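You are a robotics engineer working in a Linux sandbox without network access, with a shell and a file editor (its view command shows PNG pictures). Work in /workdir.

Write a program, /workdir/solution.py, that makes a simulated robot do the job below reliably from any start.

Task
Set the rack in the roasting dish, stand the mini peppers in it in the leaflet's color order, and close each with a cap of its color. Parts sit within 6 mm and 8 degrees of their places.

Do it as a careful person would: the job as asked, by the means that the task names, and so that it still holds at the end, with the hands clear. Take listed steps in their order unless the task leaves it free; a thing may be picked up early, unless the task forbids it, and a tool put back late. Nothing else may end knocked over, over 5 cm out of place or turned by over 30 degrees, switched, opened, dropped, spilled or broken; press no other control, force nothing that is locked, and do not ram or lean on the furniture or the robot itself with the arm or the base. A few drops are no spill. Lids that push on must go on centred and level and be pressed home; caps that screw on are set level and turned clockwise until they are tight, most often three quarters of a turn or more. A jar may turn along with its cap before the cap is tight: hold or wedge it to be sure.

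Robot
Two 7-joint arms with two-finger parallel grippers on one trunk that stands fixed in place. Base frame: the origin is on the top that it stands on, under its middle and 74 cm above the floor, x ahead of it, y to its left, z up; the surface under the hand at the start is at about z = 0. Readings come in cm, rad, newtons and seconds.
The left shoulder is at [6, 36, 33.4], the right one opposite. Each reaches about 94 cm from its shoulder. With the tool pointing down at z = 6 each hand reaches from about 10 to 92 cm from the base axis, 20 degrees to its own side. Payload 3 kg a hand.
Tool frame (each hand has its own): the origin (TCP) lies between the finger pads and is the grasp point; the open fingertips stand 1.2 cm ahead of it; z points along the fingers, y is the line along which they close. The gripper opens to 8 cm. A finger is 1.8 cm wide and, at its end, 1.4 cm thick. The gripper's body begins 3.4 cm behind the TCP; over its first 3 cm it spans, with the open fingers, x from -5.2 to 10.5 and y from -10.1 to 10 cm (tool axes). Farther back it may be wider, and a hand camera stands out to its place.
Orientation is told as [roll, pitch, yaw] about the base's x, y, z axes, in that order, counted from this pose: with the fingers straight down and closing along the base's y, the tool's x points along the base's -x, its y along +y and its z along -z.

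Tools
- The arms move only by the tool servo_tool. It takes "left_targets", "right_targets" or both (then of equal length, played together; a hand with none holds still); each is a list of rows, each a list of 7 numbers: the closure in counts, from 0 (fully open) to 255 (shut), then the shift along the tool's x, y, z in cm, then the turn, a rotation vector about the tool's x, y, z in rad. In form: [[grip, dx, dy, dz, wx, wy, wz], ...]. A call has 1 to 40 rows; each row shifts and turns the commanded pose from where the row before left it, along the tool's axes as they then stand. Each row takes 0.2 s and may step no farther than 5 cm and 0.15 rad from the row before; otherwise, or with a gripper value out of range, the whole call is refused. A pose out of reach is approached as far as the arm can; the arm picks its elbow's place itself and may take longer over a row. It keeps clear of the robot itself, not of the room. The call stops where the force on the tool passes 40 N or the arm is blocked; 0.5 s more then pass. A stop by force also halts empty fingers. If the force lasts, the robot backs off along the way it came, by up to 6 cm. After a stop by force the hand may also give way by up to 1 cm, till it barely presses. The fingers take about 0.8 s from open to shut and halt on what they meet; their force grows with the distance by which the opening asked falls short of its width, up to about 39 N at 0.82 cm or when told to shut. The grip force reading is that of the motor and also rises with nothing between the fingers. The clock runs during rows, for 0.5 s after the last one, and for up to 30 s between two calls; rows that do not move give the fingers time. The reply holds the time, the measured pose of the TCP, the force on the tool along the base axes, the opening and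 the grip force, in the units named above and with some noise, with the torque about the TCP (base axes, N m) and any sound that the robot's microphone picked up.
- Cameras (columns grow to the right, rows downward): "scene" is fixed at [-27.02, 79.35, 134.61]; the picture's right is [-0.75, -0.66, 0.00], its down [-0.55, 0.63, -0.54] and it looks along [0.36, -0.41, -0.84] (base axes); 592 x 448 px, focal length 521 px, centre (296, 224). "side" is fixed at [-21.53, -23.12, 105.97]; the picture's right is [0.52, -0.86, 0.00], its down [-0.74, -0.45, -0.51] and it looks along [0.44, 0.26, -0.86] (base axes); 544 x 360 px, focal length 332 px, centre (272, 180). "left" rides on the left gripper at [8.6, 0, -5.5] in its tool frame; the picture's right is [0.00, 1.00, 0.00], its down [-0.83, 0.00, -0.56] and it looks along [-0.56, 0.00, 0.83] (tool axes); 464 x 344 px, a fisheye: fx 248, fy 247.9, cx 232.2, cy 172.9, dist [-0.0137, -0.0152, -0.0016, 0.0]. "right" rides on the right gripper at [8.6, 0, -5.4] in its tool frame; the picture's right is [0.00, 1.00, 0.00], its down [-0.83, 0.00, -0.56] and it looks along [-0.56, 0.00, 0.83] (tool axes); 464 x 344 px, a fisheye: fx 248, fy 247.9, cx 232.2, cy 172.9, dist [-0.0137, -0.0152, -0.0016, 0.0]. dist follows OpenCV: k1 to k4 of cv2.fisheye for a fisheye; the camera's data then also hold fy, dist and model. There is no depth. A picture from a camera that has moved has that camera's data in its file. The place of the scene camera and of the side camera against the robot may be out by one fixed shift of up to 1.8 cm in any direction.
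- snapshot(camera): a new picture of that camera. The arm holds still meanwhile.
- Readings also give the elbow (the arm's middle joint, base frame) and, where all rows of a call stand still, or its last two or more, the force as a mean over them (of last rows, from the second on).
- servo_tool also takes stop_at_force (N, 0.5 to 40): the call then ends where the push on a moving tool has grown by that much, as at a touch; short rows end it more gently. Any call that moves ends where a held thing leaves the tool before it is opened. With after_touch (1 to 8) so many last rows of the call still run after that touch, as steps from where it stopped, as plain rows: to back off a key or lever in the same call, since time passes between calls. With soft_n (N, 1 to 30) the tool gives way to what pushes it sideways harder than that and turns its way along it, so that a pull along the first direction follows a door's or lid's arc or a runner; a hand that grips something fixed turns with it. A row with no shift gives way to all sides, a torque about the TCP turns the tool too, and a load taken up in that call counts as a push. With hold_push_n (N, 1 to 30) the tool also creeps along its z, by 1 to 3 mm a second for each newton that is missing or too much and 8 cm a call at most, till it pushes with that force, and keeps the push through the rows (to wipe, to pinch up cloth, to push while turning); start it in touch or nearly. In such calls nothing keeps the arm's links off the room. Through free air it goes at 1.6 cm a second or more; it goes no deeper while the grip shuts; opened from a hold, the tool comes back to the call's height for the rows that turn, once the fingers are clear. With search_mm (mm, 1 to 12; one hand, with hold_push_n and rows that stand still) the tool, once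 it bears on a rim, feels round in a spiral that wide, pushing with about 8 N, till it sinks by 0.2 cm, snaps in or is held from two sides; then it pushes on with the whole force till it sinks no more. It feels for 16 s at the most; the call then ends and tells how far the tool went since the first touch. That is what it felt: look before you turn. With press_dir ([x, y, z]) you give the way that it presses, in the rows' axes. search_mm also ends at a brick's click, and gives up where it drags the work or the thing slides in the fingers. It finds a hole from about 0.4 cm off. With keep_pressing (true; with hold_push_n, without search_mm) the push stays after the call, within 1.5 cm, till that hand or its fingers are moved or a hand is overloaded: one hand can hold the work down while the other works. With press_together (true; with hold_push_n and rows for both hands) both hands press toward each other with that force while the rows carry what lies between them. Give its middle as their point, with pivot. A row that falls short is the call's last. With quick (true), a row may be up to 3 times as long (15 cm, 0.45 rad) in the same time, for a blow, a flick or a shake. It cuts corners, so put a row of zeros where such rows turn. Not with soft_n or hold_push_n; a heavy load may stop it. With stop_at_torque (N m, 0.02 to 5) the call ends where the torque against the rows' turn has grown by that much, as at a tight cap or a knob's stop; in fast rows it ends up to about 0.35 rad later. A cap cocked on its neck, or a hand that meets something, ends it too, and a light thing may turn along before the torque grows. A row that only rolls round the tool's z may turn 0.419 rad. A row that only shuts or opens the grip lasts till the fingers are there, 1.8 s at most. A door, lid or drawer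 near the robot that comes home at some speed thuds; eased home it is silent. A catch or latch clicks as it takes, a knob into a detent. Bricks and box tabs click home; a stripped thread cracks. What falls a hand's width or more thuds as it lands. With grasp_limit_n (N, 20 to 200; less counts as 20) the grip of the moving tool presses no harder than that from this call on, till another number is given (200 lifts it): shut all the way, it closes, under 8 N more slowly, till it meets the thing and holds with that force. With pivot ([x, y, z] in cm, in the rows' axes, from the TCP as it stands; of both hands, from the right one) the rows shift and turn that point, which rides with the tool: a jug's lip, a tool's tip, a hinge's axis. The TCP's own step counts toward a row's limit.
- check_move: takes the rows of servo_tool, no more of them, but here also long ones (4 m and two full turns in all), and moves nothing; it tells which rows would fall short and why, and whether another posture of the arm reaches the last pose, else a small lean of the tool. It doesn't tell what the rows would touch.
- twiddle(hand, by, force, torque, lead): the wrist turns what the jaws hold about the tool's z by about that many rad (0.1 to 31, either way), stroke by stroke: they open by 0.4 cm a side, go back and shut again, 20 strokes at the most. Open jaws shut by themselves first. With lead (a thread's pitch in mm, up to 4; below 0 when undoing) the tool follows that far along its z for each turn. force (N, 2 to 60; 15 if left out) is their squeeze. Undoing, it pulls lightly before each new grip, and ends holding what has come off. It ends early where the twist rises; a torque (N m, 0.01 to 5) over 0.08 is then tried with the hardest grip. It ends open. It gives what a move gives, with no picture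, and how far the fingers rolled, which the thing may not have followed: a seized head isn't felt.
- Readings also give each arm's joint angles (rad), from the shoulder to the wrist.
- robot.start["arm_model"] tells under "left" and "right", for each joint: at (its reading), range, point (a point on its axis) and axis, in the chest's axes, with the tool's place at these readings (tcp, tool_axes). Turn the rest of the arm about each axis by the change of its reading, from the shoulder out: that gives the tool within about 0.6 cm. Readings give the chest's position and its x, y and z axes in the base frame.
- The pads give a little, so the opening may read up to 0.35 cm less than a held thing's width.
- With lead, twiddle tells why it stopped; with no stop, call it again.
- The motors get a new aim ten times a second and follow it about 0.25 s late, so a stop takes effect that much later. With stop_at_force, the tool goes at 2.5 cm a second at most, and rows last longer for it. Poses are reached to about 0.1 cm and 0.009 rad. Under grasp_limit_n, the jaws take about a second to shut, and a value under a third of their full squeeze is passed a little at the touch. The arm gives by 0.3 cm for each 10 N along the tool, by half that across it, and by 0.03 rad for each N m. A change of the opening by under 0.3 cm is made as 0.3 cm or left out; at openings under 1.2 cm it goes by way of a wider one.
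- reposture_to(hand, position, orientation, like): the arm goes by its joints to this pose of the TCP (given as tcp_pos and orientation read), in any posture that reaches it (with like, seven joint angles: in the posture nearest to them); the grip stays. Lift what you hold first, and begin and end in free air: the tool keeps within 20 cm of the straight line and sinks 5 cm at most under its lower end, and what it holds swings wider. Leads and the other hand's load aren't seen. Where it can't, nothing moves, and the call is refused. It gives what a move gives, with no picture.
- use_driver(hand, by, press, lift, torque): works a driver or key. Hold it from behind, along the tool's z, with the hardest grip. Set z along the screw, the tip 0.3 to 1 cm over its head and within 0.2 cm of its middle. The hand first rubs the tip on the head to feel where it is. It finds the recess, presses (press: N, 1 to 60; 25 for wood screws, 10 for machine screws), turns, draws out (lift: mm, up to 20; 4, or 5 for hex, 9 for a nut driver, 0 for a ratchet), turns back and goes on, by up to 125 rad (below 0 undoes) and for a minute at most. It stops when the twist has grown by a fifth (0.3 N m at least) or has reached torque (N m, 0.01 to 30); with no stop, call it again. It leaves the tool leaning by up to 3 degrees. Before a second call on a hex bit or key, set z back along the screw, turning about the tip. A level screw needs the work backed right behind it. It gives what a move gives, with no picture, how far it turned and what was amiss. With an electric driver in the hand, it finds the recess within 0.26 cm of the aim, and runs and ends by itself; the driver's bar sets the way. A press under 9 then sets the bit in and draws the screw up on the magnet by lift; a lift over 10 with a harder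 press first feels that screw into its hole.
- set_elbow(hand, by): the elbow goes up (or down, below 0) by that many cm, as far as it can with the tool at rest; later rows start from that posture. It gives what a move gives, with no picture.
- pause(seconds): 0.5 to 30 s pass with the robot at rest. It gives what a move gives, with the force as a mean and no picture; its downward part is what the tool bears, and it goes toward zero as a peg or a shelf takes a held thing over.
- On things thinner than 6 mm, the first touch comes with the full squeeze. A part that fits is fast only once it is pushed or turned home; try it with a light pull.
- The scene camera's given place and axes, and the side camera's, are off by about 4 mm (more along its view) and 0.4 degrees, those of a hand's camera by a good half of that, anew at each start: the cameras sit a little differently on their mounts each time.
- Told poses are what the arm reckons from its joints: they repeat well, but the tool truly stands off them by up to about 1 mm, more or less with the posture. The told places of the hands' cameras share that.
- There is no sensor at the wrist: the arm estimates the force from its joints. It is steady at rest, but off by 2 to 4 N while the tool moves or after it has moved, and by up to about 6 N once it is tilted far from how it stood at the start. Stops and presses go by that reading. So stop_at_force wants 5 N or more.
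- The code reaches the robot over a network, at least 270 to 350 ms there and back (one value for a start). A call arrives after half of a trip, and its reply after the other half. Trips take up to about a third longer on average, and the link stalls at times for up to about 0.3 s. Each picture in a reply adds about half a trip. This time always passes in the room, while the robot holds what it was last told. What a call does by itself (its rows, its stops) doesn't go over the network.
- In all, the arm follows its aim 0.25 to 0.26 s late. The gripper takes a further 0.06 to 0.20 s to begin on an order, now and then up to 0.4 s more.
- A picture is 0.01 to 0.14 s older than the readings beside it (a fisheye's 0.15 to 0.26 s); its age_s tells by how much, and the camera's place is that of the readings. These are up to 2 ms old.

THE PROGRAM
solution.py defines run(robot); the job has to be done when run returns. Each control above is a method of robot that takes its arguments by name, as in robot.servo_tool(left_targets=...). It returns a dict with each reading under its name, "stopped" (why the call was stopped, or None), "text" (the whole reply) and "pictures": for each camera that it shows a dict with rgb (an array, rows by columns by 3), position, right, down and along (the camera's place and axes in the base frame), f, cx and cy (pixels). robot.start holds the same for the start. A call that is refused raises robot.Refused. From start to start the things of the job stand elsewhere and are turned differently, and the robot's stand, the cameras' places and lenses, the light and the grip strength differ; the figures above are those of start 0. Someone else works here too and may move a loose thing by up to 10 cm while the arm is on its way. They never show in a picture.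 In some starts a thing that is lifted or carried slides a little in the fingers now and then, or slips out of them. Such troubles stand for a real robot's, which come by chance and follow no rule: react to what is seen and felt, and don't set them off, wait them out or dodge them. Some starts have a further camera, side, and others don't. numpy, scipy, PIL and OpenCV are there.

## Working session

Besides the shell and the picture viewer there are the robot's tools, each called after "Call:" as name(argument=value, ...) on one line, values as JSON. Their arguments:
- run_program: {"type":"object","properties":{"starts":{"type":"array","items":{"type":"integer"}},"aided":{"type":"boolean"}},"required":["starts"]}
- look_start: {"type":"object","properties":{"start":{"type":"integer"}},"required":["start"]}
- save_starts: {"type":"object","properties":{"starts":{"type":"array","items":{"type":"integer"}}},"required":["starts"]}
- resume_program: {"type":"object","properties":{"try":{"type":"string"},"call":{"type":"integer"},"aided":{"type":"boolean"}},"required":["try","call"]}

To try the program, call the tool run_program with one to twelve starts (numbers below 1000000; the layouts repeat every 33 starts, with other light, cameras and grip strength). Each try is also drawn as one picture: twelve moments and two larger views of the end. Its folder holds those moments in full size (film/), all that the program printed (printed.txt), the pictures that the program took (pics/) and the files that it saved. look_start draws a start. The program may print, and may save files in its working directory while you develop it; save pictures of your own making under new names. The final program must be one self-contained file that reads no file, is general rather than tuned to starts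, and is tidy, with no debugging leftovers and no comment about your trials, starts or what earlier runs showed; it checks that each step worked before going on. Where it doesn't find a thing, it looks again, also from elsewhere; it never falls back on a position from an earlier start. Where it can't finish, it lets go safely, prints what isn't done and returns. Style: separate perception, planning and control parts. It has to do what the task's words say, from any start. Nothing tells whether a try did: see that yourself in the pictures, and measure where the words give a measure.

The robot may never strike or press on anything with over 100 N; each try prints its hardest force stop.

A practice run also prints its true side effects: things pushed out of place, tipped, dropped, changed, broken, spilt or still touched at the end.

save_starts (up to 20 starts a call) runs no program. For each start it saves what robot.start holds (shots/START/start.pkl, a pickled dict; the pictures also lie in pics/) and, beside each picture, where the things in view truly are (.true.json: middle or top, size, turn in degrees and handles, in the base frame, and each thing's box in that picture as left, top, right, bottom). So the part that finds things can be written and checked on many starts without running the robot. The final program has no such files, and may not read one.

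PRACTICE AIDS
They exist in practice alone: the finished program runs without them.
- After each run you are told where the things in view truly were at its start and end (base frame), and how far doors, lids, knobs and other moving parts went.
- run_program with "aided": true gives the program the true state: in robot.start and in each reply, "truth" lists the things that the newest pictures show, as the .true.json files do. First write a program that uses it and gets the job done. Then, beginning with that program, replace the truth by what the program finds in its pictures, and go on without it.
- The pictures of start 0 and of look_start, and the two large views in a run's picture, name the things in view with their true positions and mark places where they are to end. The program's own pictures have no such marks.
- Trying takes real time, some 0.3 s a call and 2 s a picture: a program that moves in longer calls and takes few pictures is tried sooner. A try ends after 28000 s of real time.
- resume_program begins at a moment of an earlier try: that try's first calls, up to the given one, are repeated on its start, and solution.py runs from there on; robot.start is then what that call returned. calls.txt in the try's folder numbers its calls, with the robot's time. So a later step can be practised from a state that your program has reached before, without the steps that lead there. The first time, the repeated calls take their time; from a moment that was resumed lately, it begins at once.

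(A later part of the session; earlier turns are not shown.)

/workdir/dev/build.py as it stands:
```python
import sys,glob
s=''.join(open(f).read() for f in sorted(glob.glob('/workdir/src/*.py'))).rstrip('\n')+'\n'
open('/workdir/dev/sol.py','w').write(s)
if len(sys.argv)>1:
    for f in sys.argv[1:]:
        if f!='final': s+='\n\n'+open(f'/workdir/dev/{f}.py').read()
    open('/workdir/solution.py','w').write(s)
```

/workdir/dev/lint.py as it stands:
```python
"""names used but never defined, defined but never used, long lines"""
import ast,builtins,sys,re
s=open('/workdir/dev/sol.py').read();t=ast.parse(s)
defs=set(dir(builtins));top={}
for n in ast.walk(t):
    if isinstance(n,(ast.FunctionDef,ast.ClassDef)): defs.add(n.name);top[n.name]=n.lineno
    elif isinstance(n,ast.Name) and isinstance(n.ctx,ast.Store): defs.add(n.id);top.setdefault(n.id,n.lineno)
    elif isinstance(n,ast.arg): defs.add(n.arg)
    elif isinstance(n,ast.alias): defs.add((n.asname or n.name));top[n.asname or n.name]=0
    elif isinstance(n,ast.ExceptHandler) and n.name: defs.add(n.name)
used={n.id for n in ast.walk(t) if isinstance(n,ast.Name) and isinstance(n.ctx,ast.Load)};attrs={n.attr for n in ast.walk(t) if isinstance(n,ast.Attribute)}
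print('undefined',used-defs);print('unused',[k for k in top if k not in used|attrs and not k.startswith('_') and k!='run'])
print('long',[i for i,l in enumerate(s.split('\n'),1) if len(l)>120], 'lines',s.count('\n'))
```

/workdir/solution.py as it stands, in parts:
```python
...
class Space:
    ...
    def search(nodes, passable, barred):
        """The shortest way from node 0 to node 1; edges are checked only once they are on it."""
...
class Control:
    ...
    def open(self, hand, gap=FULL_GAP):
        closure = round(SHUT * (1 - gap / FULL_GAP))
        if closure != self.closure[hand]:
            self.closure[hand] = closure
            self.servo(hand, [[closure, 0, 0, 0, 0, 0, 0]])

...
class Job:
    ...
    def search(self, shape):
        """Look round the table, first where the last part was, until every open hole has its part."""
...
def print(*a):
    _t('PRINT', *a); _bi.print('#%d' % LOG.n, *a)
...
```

Call:
run_program(starts=[354,355,356,357,358,359,360,361], aided=true)

```text
start 354: the program ran to its end; ended at 1062 s after 478 calls; force stops 0; side effects: none; picture: runs/056_start354/film.png
truly, at the start (base frame, cm): cream roasting dish middle [30.4, 17.1, 1.7], turned -88.0 degrees; steel pepper rack middle [28.2, 62.2, 2.5], turned -99.0 degrees; red mini pepper middle [15.0, -26.7, 2.8], turned 104.0 degrees; red pepper cap middle [55.1, 54.9, 2.9], turned -96.0 degrees; yellow mini pepper middle [33.1, -9.9, 3.8], turned -39.0 degrees; yellow pepper cap middle [46.4, 48.0, 2.9], turned -56.0 degrees; green mini pepper middle [37.3, -46.4, 2.3], turned -168.0 degrees; green pepper cap middle [48.3, 73.5, 2.9], turned 5.0 degrees; orange mini pepper middle [23.9, -24.6, 3.8], turned 171.0 degrees; orange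 pepper cap middle [55.9, 62.6, 2.9], turned 24.0 degrees; orange mini pepper middle [32.4, -19.9, 3.8], turned 159.0 degrees; orange pepper cap middle [56.7, 47.5, 2.9], turned 14.0 degrees; green mini pepper middle [16.0, -12.9, 2.8], turned 21.0 degrees; green pepper cap middle [47.2, 55.7, 2.9], turned 104.0 degrees; yellow mini pepper middle [27.5, -37.7, 3.8], turned -12.0 degrees; yellow pepper cap middle [56.7, 70.3, 2.9], turned 144.0 degrees
truly, at the end (base frame, cm): cream roasting dish middle [30.4, 17.1, 1.7], turned -88.0 degrees; steel pepper rack middle [30.3, 17.0, 2.9], turned -88.0 degrees; red mini pepper middle [26.6, 4.9, 3.2], turned -66.0 degrees; red pepper cap middle [26.5, 4.9, 7.3], turned 168.0 degrees; yellow mini pepper middle [26.2, 13.0, 3.2], turned -29.0 degrees; yellow pepper cap middle [34.7, 21.3, 7.3], turned -121.0 degrees; green mini pepper middle [34.9, 13.3, 3.2], turned 89.0 degrees; green pepper cap middle [25.9, 21.1, 7.3], turned -165.0 degrees; orange mini pepper middle [25.4, 28.8, 3.2], turned 112.0 degrees; orange pepper cap middle [25.4, 28.9, 7.3], turned -72.0 degrees; orange mini pepper middle [34.9, 5.0, 3.2], turned -175.0 degrees; orange pepper cap middle [34.8, 4.9, 7.3], turned -60.0 degrees; green mini pepper middle [25.9, 20.9, 3.2], turned -45.0 degrees; green pepper cap middle [34.8, 13.3, 7.3], turned 91.0 degrees; yellow mini pepper middle [34.7, 21.3, 3.2], turned 67.0 degrees; yellow pepper cap middle [26.2, 13.0, 7.3], turned -112.0 degrees
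#100 DROP red pepper [38.1 22.9 14. ]
#103 Trying again: the red pepper slipped out of the fingers.
#192 DROP red pepper [26.5  6.  12. ]
#262 DROP orange cap [35.8 36.2 15.3]
#265 Trying again: the orange cap slipped out of the fingers.
#327 DROP yellow cap [46.3 38.4 16.1]
#330 Trying again: the yellow cap slipped out of the fingers.
#393 Trying again: the orange cap can't be taken as it lies.
#431 Trying again: no cap can be brought to its place.
#478 The job is done.
cpu 120 pics 97 t 1061.9 MB 327

start 355: the program ran to its end; ended at 1035 s after 471 calls; force stops 0; side effects: none; picture: runs/056_start355/film.png
truly, at the start (base frame, cm): cream roasting dish middle [30.3, 11.5, 1.7], turned -90.0 degrees; steel pepper rack middle [27.5, 54.6, 2.5], turned -87.0 degrees; red mini pepper middle [16.4, -28.2, 2.8], turned 19.0 degrees; red pepper cap middle [54.6, 48.6, 2.9], turned -25.0 degrees; yellow mini pepper middle [35.6, -14.2, 3.8], turned -9.0 degrees; yellow pepper cap middle [44.0, 41.9, 2.9], turned -50.0 degrees; green mini pepper middle [34.4, -41.4, 3.8], turned 18.0 degrees; green pepper cap middle [44.0, 65.1, 2.9], turned -10.0 degrees; orange mini pepper middle [24.7, -31.5, 3.8], turned -15.0 degrees; orange pepper cap middle [52.0, 57.4, 2.9], turned 30.0 degrees; orange mini pepper middle [33.3, -23.5, 3.8], turned 10.0 degrees; orange pepper cap middle [54.6, 38.9, 2.9], turned -61.0 degrees; green mini pepper middle [17.5, -14.1, 2.8], turned -26.0 degrees; green pepper cap middle [44.0, 49.6, 2.9], turned 110.0 degrees; yellow mini pepper middle [27.1, -49.4, 2.3], turned 2.0 degrees; yellow pepper cap middle [55.3, 68.7, 2.9], turned -141.0 degrees
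truly, at the end (base frame, cm): cream roasting dish middle [30.3, 11.5, 1.7], turned -90.0 degrees; steel pepper rack middle [30.4, 11.3, 2.9], turned -90.0 degrees; red mini pepper middle [34.7, 23.4, 3.2], turned -16.0 degrees; red pepper cap middle [34.7, 23.2, 7.3], turned -167.0 degrees; yellow mini pepper middle [25.9, 7.3, 3.2], turned -46.0 degrees; yellow pepper cap middle [26.0, 7.2, 7.3], turned -122.0 degrees; green mini pepper middle [34.6, 7.3, 3.2], turned 28.0 degrees; green pepper cap middle [34.7, 7.2, 7.3], turned -133.0 degrees; orange mini pepper middle [26.1, 23.3, 3.2], turned -82.0 degrees; orange pepper cap middle [26.1, 23.2, 7.3], turned 50.0 degrees; orange mini pepper middle [34.8, -0.6, 3.2], turned -85.0 degrees; orange pepper cap middle [34.8, -0.7, 7.3], turned 173.0 degrees; green mini pepper middle [26.1, 15.4, 3.2], turned -82.0 degrees; green pepper cap middle [26.1, 15.4, 7.3], turned 72.0 degrees; yellow mini pepper middle [34.5, 15.5, 3.2], turned -65.0 degrees; yellow pepper cap middle [34.6, 15.4, 7.3], turned 109.0 degrees
#94 DROP red pepper [ 38.9 -12.8  13.7]
#97 Trying again: the red pepper slipped out of the fingers.
#115 Trying again: the red pepper could not be set down there.
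#177 DROP orange pepper [ 36.3 -10.2  12.8]
#180 Trying again: the orange pepper slipped out of the fingers.
#196 DROP orange pepper [36.1 -2.8 12.8]
#254 DROP yellow pepper [ 34.  -29.1  12.8]
#257 Trying again: the yellow pepper slipped out of the fingers.
#471 The job is done.
cpu 124 pics 101 t 1034.5 MB 333

start 356: the program ran to its end; ended at 1020 s after 454 calls; force stops 0; side effects: none; picture: runs/056_start356/film.png
truly, at the start (base frame, cm): cream roasting dish middle [27.1, 23.4, 1.7], turned -90.0 degrees; steel pepper rack middle [22.8, 65.4, 2.5], turned -91.0 degrees; red mini pepper middle [10.7, -17.2, 2.8], turned 84.0 degrees; red pepper cap middle [47.8, 59.5, 2.9], turned -92.0 degrees; yellow mini pepper middle [28.9, -1.8, 3.8], turned -80.0 degrees; yellow pepper cap middle [39.7, 52.0, 2.9], turned -52.0 degrees; green mini pepper middle [32.7, -31.3, 3.8], turned -89.0 degrees; green pepper cap middle [40.4, 75.3, 2.9], turned -12.0 degrees; orange mini pepper middle [17.7, -11.1, 3.8], turned -177.0 degrees; orange pepper cap middle [48.1, 67.3, 2.9], turned 28.0 degrees; orange mini pepper middle [28.3, -13.5, 3.8], turned 10.0 degrees; orange pepper cap middle [47.6, 51.8, 2.9], turned 68.0 degrees; green mini pepper middle [15.2, -3.3, 3.8], turned 17.0 degrees; green pepper cap middle [39.9, 59.8, 2.9], turned 108.0 degrees; yellow pepper cap middle [51.0, 78.5, 2.9], turned 16.0 degrees; red mini pepper middle [28.3, -21.5, 3.8], turned 85.0 degrees
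truly, at the end (base frame, cm): cream roasting dish middle [27.1, 23.4, 1.7], turned -90.0 degrees; steel pepper rack middle [27.0, 23.4, 2.9], turned -90.0 degrees; red mini pepper middle [31.3, 35.5, 3.2], turned 71.0 degrees; red pepper cap middle [22.7, 11.3, 7.3], turned 165.0 degrees; yellow mini pepper middle [22.6, 19.5, 3.2], turned -143.0 degrees; yellow pepper cap middle [22.6, 19.4, 7.3], turned -150.0 degrees; green mini pepper middle [22.7, 27.3, 3.2], turned -152.0 degrees; green pepper cap middle [31.3, 19.2, 7.3], turned -49.0 degrees; orange mini pepper middle [31.3, 11.4, 3.2], turned 128.0 degrees; orange pepper cap middle [31.3, 11.3, 7.3], turned -79.0 degrees; orange mini pepper middle [22.6, 35.3, 3.2], turned -75.0 degrees; orange pepper cap middle [22.7, 35.2, 7.3], turned -120.0 degrees; green mini pepper middle [31.5, 19.2, 3.2], turned 27.0 degrees; green pepper cap middle [22.6, 27.2, 7.3], turned -32.0 degrees; yellow mini pepper middle [31.0, 27.3, 3.2], turned 123.0 degrees; yellow pepper cap middle [31.2, 27.3, 7.3], turned -59.0 degrees
#126 DROP red pepper [29.1 -5.9 12.4]
#129 Trying again: the red pepper slipped out of the fingers.
#195 DROP yellow pepper [31.   0.3 17.9]
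#198 Trying again: the yellow pepper slipped out of the fingers.
#212 DROP yellow pepper [28.  -7.2 12.2]
#239 Trying again: the yellow pepper could not be set down there.
#310 DROP orange cap [22.7 35.2 15.9]
#313 Trying again: the orange cap slipped out of the fingers.
#357 Trying again: the red cap could not be set down there.
#454 The job is done.
cpu 112 pics 93 t 1019.8 MB 325

start 357: the program ran to its end; ended at 1002 s after 456 calls; force stops 0; side effects: none; picture: runs/056_start357/film.png
truly, at the start (base frame, cm): cream roasting dish middle [31.3, 19.0, 1.7], turned -86.0 degrees; steel pepper rack middle [27.3, 60.4, 2.5], turned -97.0 degrees; red mini pepper middle [25.1, -10.8, 3.8], turned 73.0 degrees; red pepper cap middle [57.5, 54.4, 2.4], turned -173.0 degrees; yellow mini pepper middle [37.9, -6.4, 3.8], turned 8.0 degrees; yellow pepper cap middle [44.0, 46.9, 2.9], turned -50.0 degrees; green mini pepper middle [36.6, -45.4, 2.3], turned -12.0 degrees; green pepper cap middle [43.4, 72.1, 2.9], turned 75.0 degrees; orange mini pepper middle [24.7, -26.5, 3.8], turned -15.0 degrees; orange pepper cap middle [52.0, 62.4, 2.9], turned 30.0 degrees; orange mini pepper middle [35.9, -15.0, 3.8], turned 52.0 degrees; orange pepper cap middle [52.4, 43.8, 2.9], turned -13.0 degrees; green mini pepper middle [15.5, -21.6, 2.8], turned -122.0 degrees; green pepper cap middle [44.0, 54.6, 2.9], turned 110.0 degrees; yellow mini pepper middle [22.1, -38.1, 3.8], turned -177.0 degrees; yellow pepper cap middle [52.7, 76.4, 2.3], turned -110.0 degrees
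truly, at the end (base frame, cm): cream roasting dish middle [31.2, 19.0, 1.7], turned -86.0 degrees; steel pepper rack middle [31.0, 18.9, 2.9], turned -86.0 degrees; red mini pepper middle [27.9, 6.8, 3.2], turned 133.0 degrees; red pepper cap middle [27.8, 6.8, 7.3], turned -87.0 degrees; yellow mini pepper middle [27.2, 14.6, 3.2], turned 53.0 degrees; yellow pepper cap middle [34.9, 23.3, 7.3], turned -116.0 degrees; green mini pepper middle [35.9, 15.1, 3.2], turned 163.0 degrees; green pepper cap middle [35.8, 15.2, 7.3], turned 19.0 degrees; orange mini pepper middle [36.4, 7.3, 3.2], turned 19.0 degrees; orange pepper cap middle [26.1, 30.6, 7.3], turned 104.0 degrees; orange mini pepper middle [25.9, 30.5, 3.2], turned 9.0 degrees; orange pepper cap middle [36.3, 7.4, 7.3], turned -79.0 degrees; green mini pepper middle [26.5, 22.8, 3.2], turned -163.0 degrees; green pepper cap middle [26.7, 22.7, 7.3], turned 100.0 degrees; yellow mini pepper middle [34.9, 23.2, 3.2], turned 148.0 degrees; yellow pepper cap middle [27.2, 14.7, 7.3], turned -27.0 degrees
#96 DROP red pepper [38.4 16.4 13.1]
#99 Trying again: the red pepper slipped out of the fingers.
#113 Trying again: the fingers closed to 6.5 cm on the red pepper.
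#135 DROP red pepper [30.1 65.2 12.7]
#138 Trying again: the red pepper slipped out of the fingers.
#271 DROP red pepper [40.9 28.4 15.8]
#333 DROP green cap [43.8 49.1 11.3]
#336 Trying again: the green cap slipped out of the fingers.
#456 The job is done.
cpu 118 pics 96 t 1002.0 MB 332

start 358: the program ran to its end; ended at 1259 s after 584 calls; force stops 0; side effects: none; picture: runs/056_start358/film.png
truly, at the start (base frame, cm): cream roasting dish middle [25.5, 23.0, 1.7], turned -90.0 degrees; steel pepper rack middle [22.4, 64.0, 2.5], turned -95.0 degrees; red mini pepper middle [19.7, -13.5, 3.8], turned -90.0 degrees; red pepper cap middle [47.7, 58.5, 2.9], turned -175.0 degrees; yellow mini pepper middle [38.8, -3.2, 2.3], turned -102.0 degrees; yellow pepper cap middle [41.0, 50.8, 2.9], turned 162.0 degrees; green mini pepper middle [30.4, -31.7, 3.8], turned 37.0 degrees; green pepper cap middle [38.2, 81.1, 2.3], turned 64.0 degrees; orange mini pepper middle [11.0, -10.1, 2.8], turned 98.0 degrees; orange pepper cap middle [47.0, 67.4, 2.9], turned 30.0 degrees; orange mini pepper middle [28.3, -13.5, 3.8], turned 10.0 degrees; orange pepper cap middle [52.6, 50.6, 2.3], turned 97.0 degrees; green mini pepper middle [19.7, -5.5, 3.8], turned 35.0 degrees; green pepper cap middle [39.0, 59.6, 2.9], turned 110.0 degrees; yellow mini pepper middle [19.3, -26.2, 3.8], turned 146.0 degrees; yellow pepper cap middle [48.0, 77.6, 2.9], turned -8.0 degrees
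truly, at the end (base frame, cm): cream roasting dish middle [25.5, 23.0, 1.7], turned -90.0 degrees; steel pepper rack middle [25.5, 23.1, 2.9], turned -90.0 degrees; red mini pepper middle [30.0, 35.2, 3.2], turned 32.0 degrees; red pepper cap middle [21.2, 11.1, 7.3], turned 78.0 degrees; yellow mini pepper middle [30.0, 27.1, 3.2], turned 40.0 degrees; yellow pepper cap middle [21.3, 18.9, 7.3], turned 0.0 degrees; green mini pepper middle [21.2, 27.1, 3.2], turned 13.0 degrees; green pepper cap middle [21.2, 27.2, 7.3], turned 128.0 degrees; orange mini pepper middle [29.8, 11.3, 3.2], turned -114.0 degrees; orange pepper cap middle [21.1, 34.9, 7.3], turned -93.0 degrees; orange mini pepper middle [21.1, 35.0, 3.2], turned 47.0 degrees; orange pepper cap middle [29.9, 11.2, 7.3], turned -88.0 degrees; green mini pepper middle [29.8, 19.2, 3.2], turned 24.0 degrees; green pepper cap middle [29.8, 19.1, 7.3], turned 67.0 degrees; yellow mini pepper middle [21.3, 19.1, 3.2], turned 30.0 degrees; yellow pepper cap middle [29.9, 27.0, 7.3], turned -59.0 degrees
#70 DROP orange pepper [18.1 -4.9 14.7]
#73 Trying again: the orange pepper slipped out of the fingers.
#92 DROP orange pepper [30.9  6.8 10.7]
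#213 Trying again: the yellow pepper can't be taken as it lies.
#226 DROP yellow pepper [ 36.4 -10.3  14.5]
#229 Trying again: the yellow pepper slipped out of the fingers.
#302 Trying again: the orange pepper can't be taken as it lies.
#308 Trying again: no pepper can be brought to its place.
#340 Trying again: no steady way to take the orange pepper was found.
#349 DROP orange pepper [13.3  1.1 12.6]
#352 Trying again: the orange pepper slipped out of the fingers.
#584 The job is done.
cpu 149 pics 120 t 1258.7 MB 348

start 359: the program ran to its end; ended at 1159 s after 521 calls; force stops 0; side effects: none; picture: runs/056_start359/film.png
truly, at the start (base frame, cm): cream roasting dish middle [31.2, 18.6, 1.7], turned -90.0 degrees; steel pepper rack middle [27.0, 60.7, 2.5], turned -92.0 degrees; red mini pepper middle [23.7, -19.5, 3.8], turned -91.0 degrees; red pepper cap middle [53.1, 58.2, 2.9], turned -146.0 degrees; yellow mini pepper middle [43.8, -9.5, 2.3], turned -92.0 degrees; yellow pepper cap middle [44.0, 46.9, 2.9], turned -50.0 degrees; green mini pepper middle [31.7, -46.9, 2.3], turned -8.0 degrees; green pepper cap middle [44.0, 70.2, 2.9], turned -10.0 degrees; orange mini pepper middle [23.5, -27.5, 3.8], turned -16.0 degrees; orange pepper cap middle [55.9, 67.3, 2.9], turned 76.0 degrees; orange mini pepper middle [43.6, -20.3, 2.3], turned 74.0 degrees; orange pepper cap middle [55.6, 44.3, 2.9], turned -169.0 degrees; green mini pepper middle [15.4, -11.3, 2.8], turned -141.0 degrees; green pepper cap middle [44.0, 54.6, 2.9], turned 110.0 degrees; yellow mini pepper middle [21.2, -39.6, 3.8], turned 2.0 degrees; yellow pepper cap middle [54.7, 76.4, 2.3], turned -56.0 degrees
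truly, at the end (base frame, cm): cream roasting dish middle [31.2, 18.6, 1.7], turned -90.0 degrees; steel pepper rack middle [31.1, 18.6, 2.9], turned -90.0 degrees; red mini pepper middle [35.6, 30.9, 3.2], turned 77.0 degrees; red pepper cap middle [35.5, 30.8, 7.3], turned 104.0 degrees; yellow mini pepper middle [35.5, 22.8, 3.2], turned 22.0 degrees; yellow pepper cap middle [35.7, 22.7, 7.3], turned 176.0 degrees; green mini pepper middle [35.7, 14.8, 3.2], turned 159.0 degrees; green pepper cap middle [35.6, 14.7, 7.3], turned -53.0 degrees; orange mini pepper middle [27.0, 30.8, 3.2], turned -82.0 degrees; orange pepper cap middle [27.1, 30.8, 7.3], turned -29.0 degrees; orange mini pepper middle [35.4, 6.7, 3.2], turned -42.0 degrees; orange pepper cap middle [35.4, 6.8, 7.3], turned 83.0 degrees; green mini pepper middle [26.7, 22.7, 3.2], turned -174.0 degrees; green pepper cap middle [26.8, 22.8, 7.3], turned -10.0 degrees; yellow mini pepper middle [26.7, 14.8, 3.2], turned -100.0 degrees; yellow pepper cap middle [26.9, 14.8, 7.3], turned -30.0 degrees
#65 DROP orange pepper [31.3 -8.3 15.4]
#68 Trying again: the orange pepper slipped out of the fingers.
#132 DROP red pepper [35.5 -4.7 16.6]
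#135 Trying again: the red pepper slipped out of the fingers.
#149 DROP red pepper [ 28.8 -14.5  13. ]
#223 DROP red pepper [41.3  2.7 14.7]
#303 Trying again: no pepper can be brought to its place.
#362 Trying again: the red pepper slipped out of the fingers.
#521 The job is done.
cpu 146 pics 107 t 1159.2 MB 339

start 360: the program ran to its end; ended at 951 s after 445 calls; force stops 0; side effects: none; picture: runs/056_start360/film.png
truly, at the start (base frame, cm): cream roasting dish middle [32.0, 19.1, 1.7], turned -92.0 degrees; steel pepper rack middle [28.8, 58.4, 2.5], turned -91.0 degrees; red mini pepper middle [15.7, -20.8, 2.8], turned 128.0 degrees; red pepper cap middle [51.9, 54.6, 2.9], turned -90.0 degrees; yellow mini pepper middle [43.9, -8.2, 2.3], turned -112.0 degrees; yellow pepper cap middle [44.0, 46.9, 2.9], turned -50.0 degrees; green mini pepper middle [44.7, -18.4, 2.3], turned 66.0 degrees; green pepper cap middle [44.0, 70.2, 2.9], turned -10.0 degrees; orange mini pepper middle [24.7, -26.5, 3.8], turned -15.0 degrees; orange pepper cap middle [51.9, 62.4, 2.9], turned 30.0 degrees; orange mini pepper middle [29.4, -16.4, 3.8], turned 97.0 degrees; orange pepper cap middle [57.6, 47.7, 2.3], turned 95.0 degrees; green mini pepper middle [21.3, -7.3, 3.8], turned 3.0 degrees; green pepper cap middle [44.0, 54.6, 2.9], turned 110.0 degrees; yellow mini pepper middle [21.2, -37.6, 3.8], turned 51.0 degrees; yellow pepper cap middle [53.6, 74.4, 2.9], turned 16.0 degrees
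truly, at the end (base frame, cm): cream roasting dish middle [32.0, 19.1, 1.7], turned -92.0 degrees; steel pepper rack middle [32.0, 19.0, 2.9], turned -92.0 degrees; red mini pepper middle [36.6, 31.1, 3.2], turned 72.0 degrees; red pepper cap middle [36.5, 31.0, 7.3], turned -119.0 degrees; yellow mini pepper middle [36.2, 22.8, 3.2], turned 81.0 degrees; yellow pepper cap middle [36.0, 22.8, 7.3], turned -69.0 degrees; green mini pepper middle [27.7, 23.3, 3.2], turned 121.0 degrees; green pepper cap middle [27.6, 23.2, 7.3], turned -138.0 degrees; orange mini pepper middle [28.1, 31.1, 3.2], turned -57.0 degrees; orange pepper cap middle [27.9, 31.2, 7.3], turned -53.0 degrees; orange mini pepper middle [35.7, 6.8, 3.2], turned 114.0 degrees; orange pepper cap middle [35.5, 6.7, 7.3], turned -39.0 degrees; green mini pepper middle [35.9, 14.9, 3.2], turned -48.0 degrees; green pepper cap middle [36.0, 14.9, 7.3], turned 26.0 degrees; yellow mini pepper middle [27.3, 15.1, 3.2], turned -73.0 degrees; yellow pepper cap middle [27.3, 15.0, 7.3], turned -84.0 degrees
#129 DROP red pepper [ 34.9 -12.7  13.2]
#132 Trying again: the red pepper slipped out of the fingers.
#188 DROP yellow pepper [41.5 -8.  11.6]
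#191 Trying again: the yellow pepper slipped out of the fingers.
#216 DROP yellow pepper [34.1 -8.5  9.6]
#238 DROP yellow pepper [36.4 -2.7  9.4]
#445 The job is done.
cpu 103 pics 96 t 950.4 MB 325

start 361: the program ran to its end; ended at 819 s after 387 calls; force stops 0; side effects: none; picture: runs/056_start361/film.png
truly, at the start (base frame, cm): cream roasting dish middle [31.8, 16.6, 1.7], turned -85.0 degrees; steel pepper rack middle [27.6, 63.3, 2.5], turned -86.0 degrees; red mini pepper middle [13.5, -17.1, 2.3], turned -103.0 degrees; red pepper cap middle [54.1, 54.9, 2.9], turned 169.0 degrees; yellow mini pepper middle [28.0, -10.0, 3.8], turned -83.0 degrees; yellow pepper cap middle [44.0, 46.9, 2.9], turned -50.0 degrees; green mini pepper middle [35.8, -36.6, 3.8], turned -151.0 degrees; green pepper cap middle [48.9, 76.3, 2.1], turned 173.0 degrees; orange mini pepper middle [24.7, -26.5, 3.8], turned -15.0 degrees; orange pepper cap middle [57.8, 63.8, 2.1], turned 31.0 degrees; orange mini pepper middle [40.3, -15.0, 2.8], turned -67.0 degrees; orange pepper cap middle [51.9, 46.9, 2.9], turned 70.0 degrees; green mini pepper middle [14.8, -8.6, 2.8], turned 171.0 degrees; green pepper cap middle [44.0, 54.6, 2.9], turned 110.0 degrees; yellow mini pepper middle [26.9, -45.7, 2.3], turned -25.0 degrees; yellow pepper cap middle [57.2, 75.7, 2.3], turned 25.0 degrees
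truly, at the end (base frame, cm): cream roasting dish middle [31.8, 16.6, 1.7], turned -85.0 degrees; steel pepper rack middle [31.8, 16.5, 2.9], turned -85.0 degrees; red mini pepper middle [28.5, 4.3, 3.2], turned 97.0 degrees; red pepper cap middle [35.2, 28.9, 7.3], turned -147.0 degrees; yellow mini pepper middle [27.8, 12.2, 3.2], turned -56.0 degrees; yellow pepper cap middle [27.8, 12.3, 7.3], turned -131.0 degrees; green mini pepper middle [27.2, 20.3, 3.2], turned -175.0 degrees; green pepper cap middle [27.3, 20.3, 7.3], turned -154.0 degrees; orange mini pepper middle [37.2, 4.9, 3.2], turned -48.0 degrees; orange pepper cap middle [37.2, 5.0, 7.3], turned -71.0 degrees; orange mini pepper middle [26.7, 28.3, 3.2], turned -97.0 degrees; orange pepper cap middle [26.6, 28.2, 7.3], turned 32.0 degrees; green mini pepper middle [36.3, 13.0, 3.2], turned 108.0 degrees; green pepper cap middle [36.3, 13.0, 7.3], turned 92.0 degrees; yellow mini pepper middle [35.6, 20.6, 3.2], turned -77.0 degrees; yellow pepper cap middle [35.8, 20.6, 7.3], turned 71.0 degrees
#146 Trying again: the red pepper can't be taken as it lies.
#177 Trying again: the yellow pepper could not be set down there.
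#351 DROP red cap [28.5  4.3 15.5]
#354 Trying again: the red cap slipped out of the fingers.
#387 The job is done.
cpu 100 pics 83 t 819.1 MB 321
```

```bash
cd /workdir/dev; export OMP_NUM_THREADS=1; python3 judge.py $(ls ../runs | grep ^056); cd ..; for r in runs/05[56]_*; do python3 - $r <<'E'
import re,sys,numpy as np
m=[]
for l in open(sys.argv[1]+'/trace.txt'):
    k=re.search(r' F \[([^\]]*)\]',l)
    if k: m.append((np.linalg.norm([float(x) for x in k.group(1).split(',')]),l[:60].split()[0], 'STOP' in l))
m.sort(reverse=True);print(sys.argv[1],[(round(a,0),b,c) for a,b,c in m[:3]])
E
done; python3 dev/build.py final; python3 dev/lint.py; wc -l solution.py; grep -n -E "open\(|import |pickle|truth|start\b" solution.py | grep -v "control.open\|def open" | head -40
```

```text
056_start354 rack [ 0.1 -0.1] -0.3 | n 7 7 pepper/rack 0.22/0.28 /dish 0.08/0.36 | cap/pepper 0.10/0.20 /rack 0.23/0.30 /dish 0.16/0.50 z [3.2, 7.3] tilt 0 dish err [-0.03 -0.1 ]
056_start355 rack [0.2 0.1] 0.2 | n 7 7 pepper/rack 0.10/0.28 /dish 0.18/0.26 | cap/pepper 0.14/0.20 /rack 0.10/0.14 /dish 0.31/0.32 z [3.2, 7.3] tilt 0 dish err [0.2  0.15]
056_start356 rack [-0.  -0.1] 0.1 | n 7 7 pepper/rack 0.12/0.30 /dish 0.18/0.40 | cap/pepper 0.14/0.20 /rack 0.17/0.24 /dish 0.22/0.26 z [3.2, 7.3] tilt 0 dish err [ 0.05 -0.22]
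056_start357 rack [ 0.08 -0.21] -0.2 | n 7 7 pepper/rack 0.23/0.38 /dish 0.17/0.31 | cap/pepper 0.14/0.22 /rack 0.23/0.30 /dish 0.09/0.29 z [3.2, 7.3] tilt 0 dish err [0.07 0.08]
056_start358 rack [-0.1  0. ] 0.0 | n 7 7 pepper/rack 0.14/0.23 /dish 0.20/0.30 | cap/pepper 0.12/0.20 /rack 0.14/0.22 /dish 0.14/0.22 z [3.2, 7.3] tilt 0 dish err [0.05 0.17]
056_start359 rack [ 0.  -0.1] 0.1 | n 7 7 pepper/rack 0.20/0.40 /dish 0.24/0.34 | cap/pepper 0.14/0.22 /rack 0.25/0.30 /dish 0.21/0.26 z [3.2, 7.3] tilt 0 dish err [-0.13  0.12]
056_start360 rack [0.1 0. ] -0.3 | n 7 7 pepper/rack 0.25/0.32 /dish 0.25/0.31 | cap/pepper 0.14/0.22 /rack 0.30/0.45 /dish 0.24/0.47 z [3.2, 7.3] tilt 0 dish err [ 0.14 -0.26]
056_start361 rack [ 0.1  -0.01] -0.1 | n 7 7 pepper/rack 0.17/0.28 /dish 0.12/0.37 | cap/pepper 0.10/0.20 /rack 0.18/0.23 /dish 0.12/0.34 z [3.2, 7.3] tilt 0 dish err [0.03 0.1 ]
runs/055_start345 [(np.float64(6.0), '#132', False), (np.float64(6.0), '#42', False), (np.float64(5.0), '#294', False)]
runs/055_start346 [(np.float64(5.0), '#44', False), (np.float64(5.0), '#42', False), (np.float64(5.0), '#280', False)]
runs/055_start347 [(np.float64(6.0), '#422', False), (np.float64(5.0), '#132', False), (np.float64(5.0), '#44', False)]
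runs/055_start348 [(np.float64(7.0), '#216', False), (np.float64(6.0), '#148', False), (np.float64(6.0), '#62', False)]
runs/055_start352 [(np.float64(7.0), '#185', False), (np.float64(6.0), '#69', False), (np.float64(5.0), '#919', False)]
runs/055_start353 [(np.float64(7.0), '#272', False), (np.float64(5.0), '#77', False), (np.float64(4.0), '#428', False)]
runs/056_start354 [(np.float64(5.0), '#286', False), (np.float64(5.0), '#83', False), (np.float64(4.0), '#41', False)]
runs/056_start355 [(np.float64(6.0), '#269', False), (np.float64(6.0), '#268', False), (np.float64(5.0), '#267', False)]
runs/056_start356 [(np.float64(7.0), '#146', False), (np.float64(6.0), '#408', False), (np.float64(6.0), '#167', False)]
runs/056_start357 [(np.float64(5.0), '#291', False), (np.float64(5.0), '#85', False), (np.float64(4.0), '#257', False)]
runs/056_start358 [(np.float64(6.0), '#386', False), (np.float64(5.0), '#47', False), (np.float64(5.0), '#347', False)]
runs/056_start359 [(np.float64(5.0), '#276', False), (np.float64(5.0), '#381', False), (np.float64(4.0), '#175', True)]
runs/056_start360 [(np.float64(5.0), '#162', False), (np.float64(5.0), '#148', False), (np.float64(4.0), '#96', False)]
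runs/056_start361 [(np.float64(7.0), '#182', False), (np.float64(6.0), '#379', False), (np.float64(5.0), '#181', False)]
undefined set()
unused []
long [] lines 2689
2689 solution.py
7:from contextlib import suppress
8:from dataclasses import dataclass, field, replace
9:from functools import lru_cache, partial
10:from itertools import filterfalse
11:from operator import itemgetter
13:import cv2
14:import numpy as np
15:from scipy.linalg import block_diag
16:from scipy.ndimage import gaussian_filter1d, map_coordinates
17:from scipy.sparse.csgraph import dijkstra
18:from scipy.spatial.transform import Rotation
108:def angle_about(axis, start, end):
110:    return np.arctan2(dot(np.cross(start, end), axis), dot(start, end) - dot(start, axis) * dot(end, axis))
500:def difference(T, start):
501:    """The change that nudged() needs to take the start to the pose."""
502:    return np.r_[T[:3, 3] - start[:3, 3], Rotation.from_matrix(T[:3, :3] @ start[:3, :3].T).as_rotvec()]
544:def side(start, end, out, spacing=1.0):
545:    start, end = np.array(start, float), np.array(end, float)
546:    points = np.linspace(start, end, int(np.linalg.norm(end - start) / spacing) + 1)
547:    return np.stack(np.broadcast_arrays(points, unit(end - start), np.array(out, float)), 1)
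1259:        def fit(start):
1260:            T = refine_outline(RACK_EDGES_ANYWHERE, [view], start, stiffness, (1.0, 0.7, 0.5, 0.3, 0.2, 0.2))
1270:    def fit(start):
1272:        return fit_part(replace(part, pose=start), [backdrop], reaches, lambda _: start, stiffness)
1339:    def __init__(self, start, hand):
1340:        model = start["arm_model"][hand]
1341:        chest = pose(start["chest position"], np.array(start["chest axes"], float).T)
1873:    """For each tool pose: the cost of coming down onto it from so far above, and the posture to start from."""
2130:        self.arms = {hand: Arm(robot.start, hand) for hand in HANDS}
2131:        self.state = robot.start
2289:        start = self.control.postures()[hand]
2290:        for q in np.linspace(start, goal, 2 + int(np.abs(goal - start).max() / STRIDE))[1:]:
```

```bash
cd /workdir; cat src/00_head.py | sed -n 1,45p; cat src/70_control.py; cat src/40_arm.py
```

```text
"""Dish of stuffed peppers: rack into the dish, peppers into the rack, caps onto the peppers.

The file has four parts: perception (hand-camera pictures to poses), planning (postures, grasps
and collision-free paths), control (moves and grips that are checked) and the job itself.
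Lengths are in cm and angles in rad, in the base frame unless a comment says otherwise.
"""
from contextlib import suppress
from dataclasses import dataclass, field, replace
from functools import lru_cache, partial
from itertools import filterfalse
from operator import itemgetter

import cv2
import numpy as np
from scipy.linalg import block_diag
from scipy.ndimage import gaussian_filter1d, map_coordinates
from scipy.sparse.csgraph import dijkstra
from scipy.spatial.transform import Rotation

HANDS = ("left", "right")
UP = np.array([0.0, 0.0, 1.0])
TOOL_DOWN = np.diag([-1.0, 1.0, -1.0])


class StepFailed(Exception):
    """A step did not work out; the job looks again and goes on from what it sees."""


class NoWay(StepFailed):
    """An arm can't get to a posture."""


def other_hand(hand):
    return HANDS[1 - HANDS.index(hand)]


# ----------------------------------------------------------------------------------------------
# Geometry
# ----------------------------------------------------------------------------------------------

def unit(v):
    return v / (np.linalg.norm(v, axis=-1, keepdims=True) + 1e-12)


def dot(a, b):
# ----------------------------------------------------------------------------------------------
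# Control
# ----------------------------------------------------------------------------------------------

FULL_GAP, SHUT = 8.0, 255


class Control:
    """Moves the arms and the fingers, and checks that they went where they were sent."""

    def __init__(self, robot):
        self.robot = robot
        self.arms = {hand: Arm(robot.start, hand) for hand in HANDS}
        self.state = robot.start
        self.closure = dict.fromkeys(HANDS, 0)

    def tool(self, hand):
        rotation = Rotation.from_euler("xyz", self.state[f"{hand}_orientation"]).as_matrix() @ TOOL_DOWN
        return pose(self.state[f"{hand}_tcp_pos"], rotation)

    def postures(self):
        return {hand: np.array(self.state[f"{hand}_joint angles"], float) for hand in HANDS}

    def gap(self, hand):
        return self.state[f"{hand}_finger_gap"]

    def stopped_by(self, *reasons):
        return any(reason in (self.state.get("stopped") or "") for reason in reasons)

    def lost_hold(self):
        return self.stopped_by("left the tool")

    def bumped(self):
        return self.stopped_by("passed its limit", "was blocked")

    def picture(self, hand):
        return self.robot.snapshot(camera=hand)["pictures"][hand]

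    def servo(self, hand, rows, **options):
        self.state = self.robot.servo_tool(**{f"{hand}_targets": [[float(v) for v in row] for row in rows]}, **options)

    def rows_to(self, hand, goal, step):
        now = self.tool(hand)
        shift = goal[:3, 3] - now[:3, 3]
        spin = Rotation.from_matrix(now[:3, :3].T @ goal[:3, :3]).as_rotvec()
        count = int(np.clip(np.ceil(max(np.linalg.norm(shift) / step, np.linalg.norm(spin) / 0.1)), 1, 38))
        frames = now[:3, :3] @ Rotation.from_rotvec(np.outer(np.arange(count) / count, spin)).as_matrix()
        return [[self.closure[hand], *(shift / count) @ frame, *spin / count] for frame in frames]

    def slide(self, hand, goal):
        """Move the tool in a straight line through free air."""
        self.servo(hand, self.rows_to(hand, goal, 1.5))

    def lower(self, hand, goal, touch):
        """Ease the tool down to the goal, stopping at a touch. Gives how far above it it ended."""
        *rows, (closure, *last) = self.rows_to(hand, goal, 0.4)
        self.servo(hand, rows + [[closure, *np.divide(last, 3)]] * 3, stop_at_force=touch)
        return self.tool(hand)[2, 3] - goal[2, 3]

    def repose(self, hand, q):
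        """Go to the posture by the joints. Returns False if the robot refuses that."""
        goal = self.arms[hand].forward(q)[0]
        orientation = Rotation.from_matrix(goal[:3, :3] @ TOOL_DOWN).as_euler("xyz")
        try:
            self.state = self.robot.reposture_to(hand=hand, position=goal[:3, 3].tolist(),
                                                 orientation=orientation.tolist(), like=q.tolist())
        except self.robot.Refused:
            return False
        return True

    def open(self, hand, gap=FULL_GAP):
        closure = round(SHUT * (1 - gap / FULL_GAP))
        if closure != self.closure[hand]:
            self.closure[hand] = closure
            self.servo(hand, [[closure, 0, 0, 0, 0, 0, 0]])

    def close(self, hand, force):
        self.closure[hand] = SHUT
        self.servo(hand, [[SHUT, 0, 0, 0, 0, 0, 0]], grasp_limit_n=force)
        return self.gap(hand)


# ----------------------------------------------------------------------------------------------
# Planning: the arms and the room as solids
# ----------------------------------------------------------------------------------------------

def balls(points, radius):
    points = np.atleast_2d(np.asarray(points, float))
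    return np.c_[points, np.full(len(points), radius)]


def hand_balls(gap):
    """The gripper as balls (x, y, z, radius) in the tool frame, at a given opening."""
    finger = np.vstack([balls(grid((-0.6, 0.0, 0.6), (0.35, 1.15), (0.9, 0.0)), 0.4),
                        balls(grid((-0.5, 0.5), (1.45,), (-1.0,)), 0.55),
                        balls(grid((-0.5, 0.5), (1.95,), (-1.9, -2.9)), 0.7)]) + (0, gap / 2, 0, 0)
    return np.vstack([
        finger, finger * (1, -1, 1, 1),
        balls(grid((-0.9, 0.9), np.linspace(-9.2, 9.2, 13), (-4.6,)), 1.2),
        balls(grid((0.0,), np.linspace(-7.8, 7.8, 7), (-6.6, -9.0)), 2.9),
        balls(grid((-4.6, -3.4), (-1.1, 0.0, 1.1), (-4.7, -6.3, -7.8)), 0.75),
        balls(grid((9.2,), (-1.0, 0.0, 1.0), (-5.3,)), 0.75),
        balls(grid((9.3,), (-0.6, 0.6), (-6.5,)), 1.9),
        balls([(6.6, 0, -8.0), (4.6, 0, -9.0)], 1.1),
        balls([(0, 5.0, -14.0), (0, 7.6, -13.7), (0, -8.5, -12.0)], 2.4),
        balls([(0, 0, -14.0)], 5.0)])


class Arm:
    """Kinematics of one arm, for arrays of postures."""

    def __init__(self, start, hand):
        model = start["arm_model"][hand]
        chest = pose(start["chest position"], np.array(start["chest axes"], float).T)
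        self.limits = np.array(model["range"], float)
        self.points = apply(chest, model["point"])
        self.axes = unit(np.array(model["axis"], float) @ chest[:3, :3].T)
        self.tool = chest @ pose(model["tcp"], np.array(model["tool_axes"], float).T)
        self.tool, self.points, self.axes = self.forward(-np.array(model["at"], float))
        self.shoulder = self.points[0]
        self.bumps = []     # its link balls at each moment when it met something unforeseen

    def forward(self, q):
        """The tool's pose, and each joint's point and axis."""
        q = np.asarray(q, float)
        T, points, axes = pose(np.zeros(q.shape[:-1] + (3,))), [], []
        for joint, (point, axis) in enumerate(zip(self.points, self.axes)):
            points.append(T[..., :3, :3] @ point + T[..., :3, 3])
            axes.append(T[..., :3, :3] @ axis)
            R = turn(axis, q[..., joint])
            T = T @ pose(point - R @ point, R)
        return T @ self.tool, np.stack(points, -2), np.stack(axes, -2)

    def link_balls(self, q):
        """The arm's links from the shoulder to the wrist as balls, and the tool's pose."""
        tool, points, axes = self.forward(q)
        shoulder, top, elbow, wrist, flange = (points[..., j, :] for j in (0, 2, 3, 4, 6))
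        mirror = np.sign(self.axes[4, 2])
        across, bend, fore, side = (mirror * axes[..., j, :] for j in (1, 3, 4, 5))
        along = tool[..., :3, 2]
        spots = [(shoulder + 6.5 * across, 6.4), (shoulder - 6.5 * across, 6.4),
                 (0.58 * shoulder + 0.42 * top, 6.2), (0.28 * shoulder + 0.72 * top, 6.2),
                 (elbow + 5.2 * bend, 6.0), (elbow - 5.2 * bend, 6.0),
                 (wrist - 29 * fore, 6.2), (wrist - 22 * fore + 1.5 * side, 6.0),
                 (wrist - 15 * fore + 6.0 * side, 4.6), (wrist - 8 * fore + 8.0 * side, 4.2),
                 (wrist + 7.0 * side, 6.0), (wrist, 5.4),
                 (flange - 9.0 * along, 5.4), (flange - 14.5 * along, 5.6)]
        centres = np.stack([centre for centre, _ in spots], -2)
        radii = np.broadcast_to([radius for _, radius in spots], centres.shape[:-1])
        return np.concatenate([centres, radii[..., None]], -1), tool

    def akin(self, q, other, play=1.5):
        """Whether postures put the elbow, the wrist and the tool about where another one does."""
        (links, tools), (other_links, tool) = self.link_balls(q), self.link_balls(other)
        shift = np.linalg.norm(tools[..., :3, 3] - tool[:3, 3], axis=-1)
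        angle = np.linalg.norm(tools[..., :3, :3] - tool[:3, :3], axis=(-1, -2)) / np.sqrt(2)
        apart = np.linalg.norm(links - other_links, axis=-1)[..., 4:].max(-1)
        return (apart < 6.0) & (np.hypot(shift, 10 * angle) < play)

    def slack(self, q):
        """How far each posture is from its nearest joint limit; the elbow's counts threefold."""
        room = np.minimum(q - self.limits[:, 0], self.limits[:, 1] - q)
        return np.min(room * (1, 1, 1, 3, 1, 1, 1), -1)

    @staticmethod
    def may_swing(q):
        """Whether the arm is so folded and twisted that the robot is apt to swing its elbow round."""
        return (np.abs(q[..., 2]) > 1.55) & (q[..., 3] > 2.83)

    def postures(self, tools, rolls=36):
        """All postures for each tool pose, the last joint swept: (index of the pose, posture)."""
        S, E, W = self.points[0], self.points[3], self.points[4]
        a = self.axes
        index = np.repeat(np.arange(len(tools)), rolls)
        q7 = np.tile(np.linspace(*(self.limits[6] + (0.15, -0.15)), rolls), len(tools))
        R7 = turn(a[6], -q7)
        link6 = tools[index] @ np.linalg.inv(self.tool) @ pose(self.points[6] - R7 @ self.points[6], R7)
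        reach = S - (link6[:, :3, :3] @ W + link6[:, :3, 3])
        upper, lower = np.linalg.norm(S - E), np.linalg.norm(W - E)
        inner = (upper ** 2 + lower ** 2 - dot(reach, reach)) / (2 * upper * lower)
        q4 = (angle_about(a[3], W - E, S - E) - np.arccos(np.clip(inner, -1, 1))) % (2 * np.pi)
        R4 = turn(a[3], q4)
        back = unit((S - E) @ R4 - (W - E))
        side, toward = link6[:, :3, :3] @ a[5], unit(reach)
        level = toward - dot(toward, side)[:, None] * side
        cosine = dot(back, a[4]) / np.linalg.norm(level, axis=-1)
        solvable = (np.abs(inner) < 1) & (np.abs(cosine) < 1)
        sine = np.sqrt(1 - np.clip(cosine, -1, 1) ** 2)

        def frame(u, v):
            normal = unit(np.cross(u, v))
            return np.stack([np.broadcast_to(u, normal.shape), normal, np.cross(u, normal)], -1)

        found = []
        for wrist_flip in (1, -1):
            fore = cosine[:, None] * unit(level) + wrist_flip * sine[:, None] * np.cross(side, unit(level))
            link4 = frame(fore, toward) @ np.swapaxes(frame(a[4], back), 1, 2)
            wrist = np.swapaxes(link4, 1, 2) @ link6[:, :3, :3]
            q5 = angle_about(a[4], a[5], wrist @ a[5])
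            q6 = angle_about(a[5], a[4], turn(a[4], -q5) @ wrist @ a[4])
            link3 = link4 @ np.swapaxes(R4, 1, 2)
            upper_axis = link3 @ a[2]
            for shoulder_flip in (1, -1):
                q2 = shoulder_flip * np.arccos(np.clip(dot(upper_axis, a[2]), -1, 1))
                q1 = angle_about(a[0], turn(a[1], q2) @ a[2], upper_axis)
                q3 = angle_about(a[2], a[1], turn(a[1], -q2) @ turn(a[0], -q1) @ link3 @ a[1])
                q = np.stack([q1, q2, q3, q4, q5, q6, q7], -1)
                keep = solvable & (self.slack(q) > 0.1)
                found.append((index[keep], q[keep]))
        return tuple(np.concatenate(column) for column in zip(*found))

    def follow(self, q, goals, steps=5):
        """The postures on straight tool paths to the goals, with the least joint motion."""
        q, track = np.array(q, float), []
        for step in range(steps + 1):
            tool, points, axes = self.forward(q)
            shift = goals[:, :3, 3] - tool[:, :3, 3]
            spin = Rotation.from_matrix(goals[:, :3, :3] @ np.swapaxes(tool[:, :3, :3], 1, 2)).as_rotvec()
            J = np.concatenate([np.cross(axes, tool[:, None, :3, 3] - points) / 30, axes], -1)
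            error = np.c_[shift / 30, spin] / max(steps - step, 1)
            gram = np.swapaxes(J, 1, 2) @ J + 1e-4 * np.eye(6)
            q = q + (J @ np.linalg.solve(gram, error[..., None]))[..., 0]
            track.append(q)
        return np.stack(track, 1)

    def lowered(self, q, height):
        """The postures, with each tool that is above the height brought straight down to it."""
        tools = self.forward(q)[0]
        return self.follow(q, raised(tools, np.minimum(height - tools[:, 2, 3], 0)))[:, -1]
```

```bash
cd /workdir; cp solution.py /tmp/final_v3.py; mkdir -p /tmp/src_v3; cp src/* /tmp/src_v3/; md5sum solution.py; tail -12 solution.py
```

```text
fc3a58b11418b3e24fa657009d38fde8  solution.py
                return


def run(robot):
    job = Job(robot)
    try:
        job.work()
    except StepFailed as reason:
        print(f"Giving up: {reason}.")
    job.stand_back()
    undone = job.world.undone()
    print(f"Not in place: {', '.join(undone)}." if undone else "The job is done.")
```

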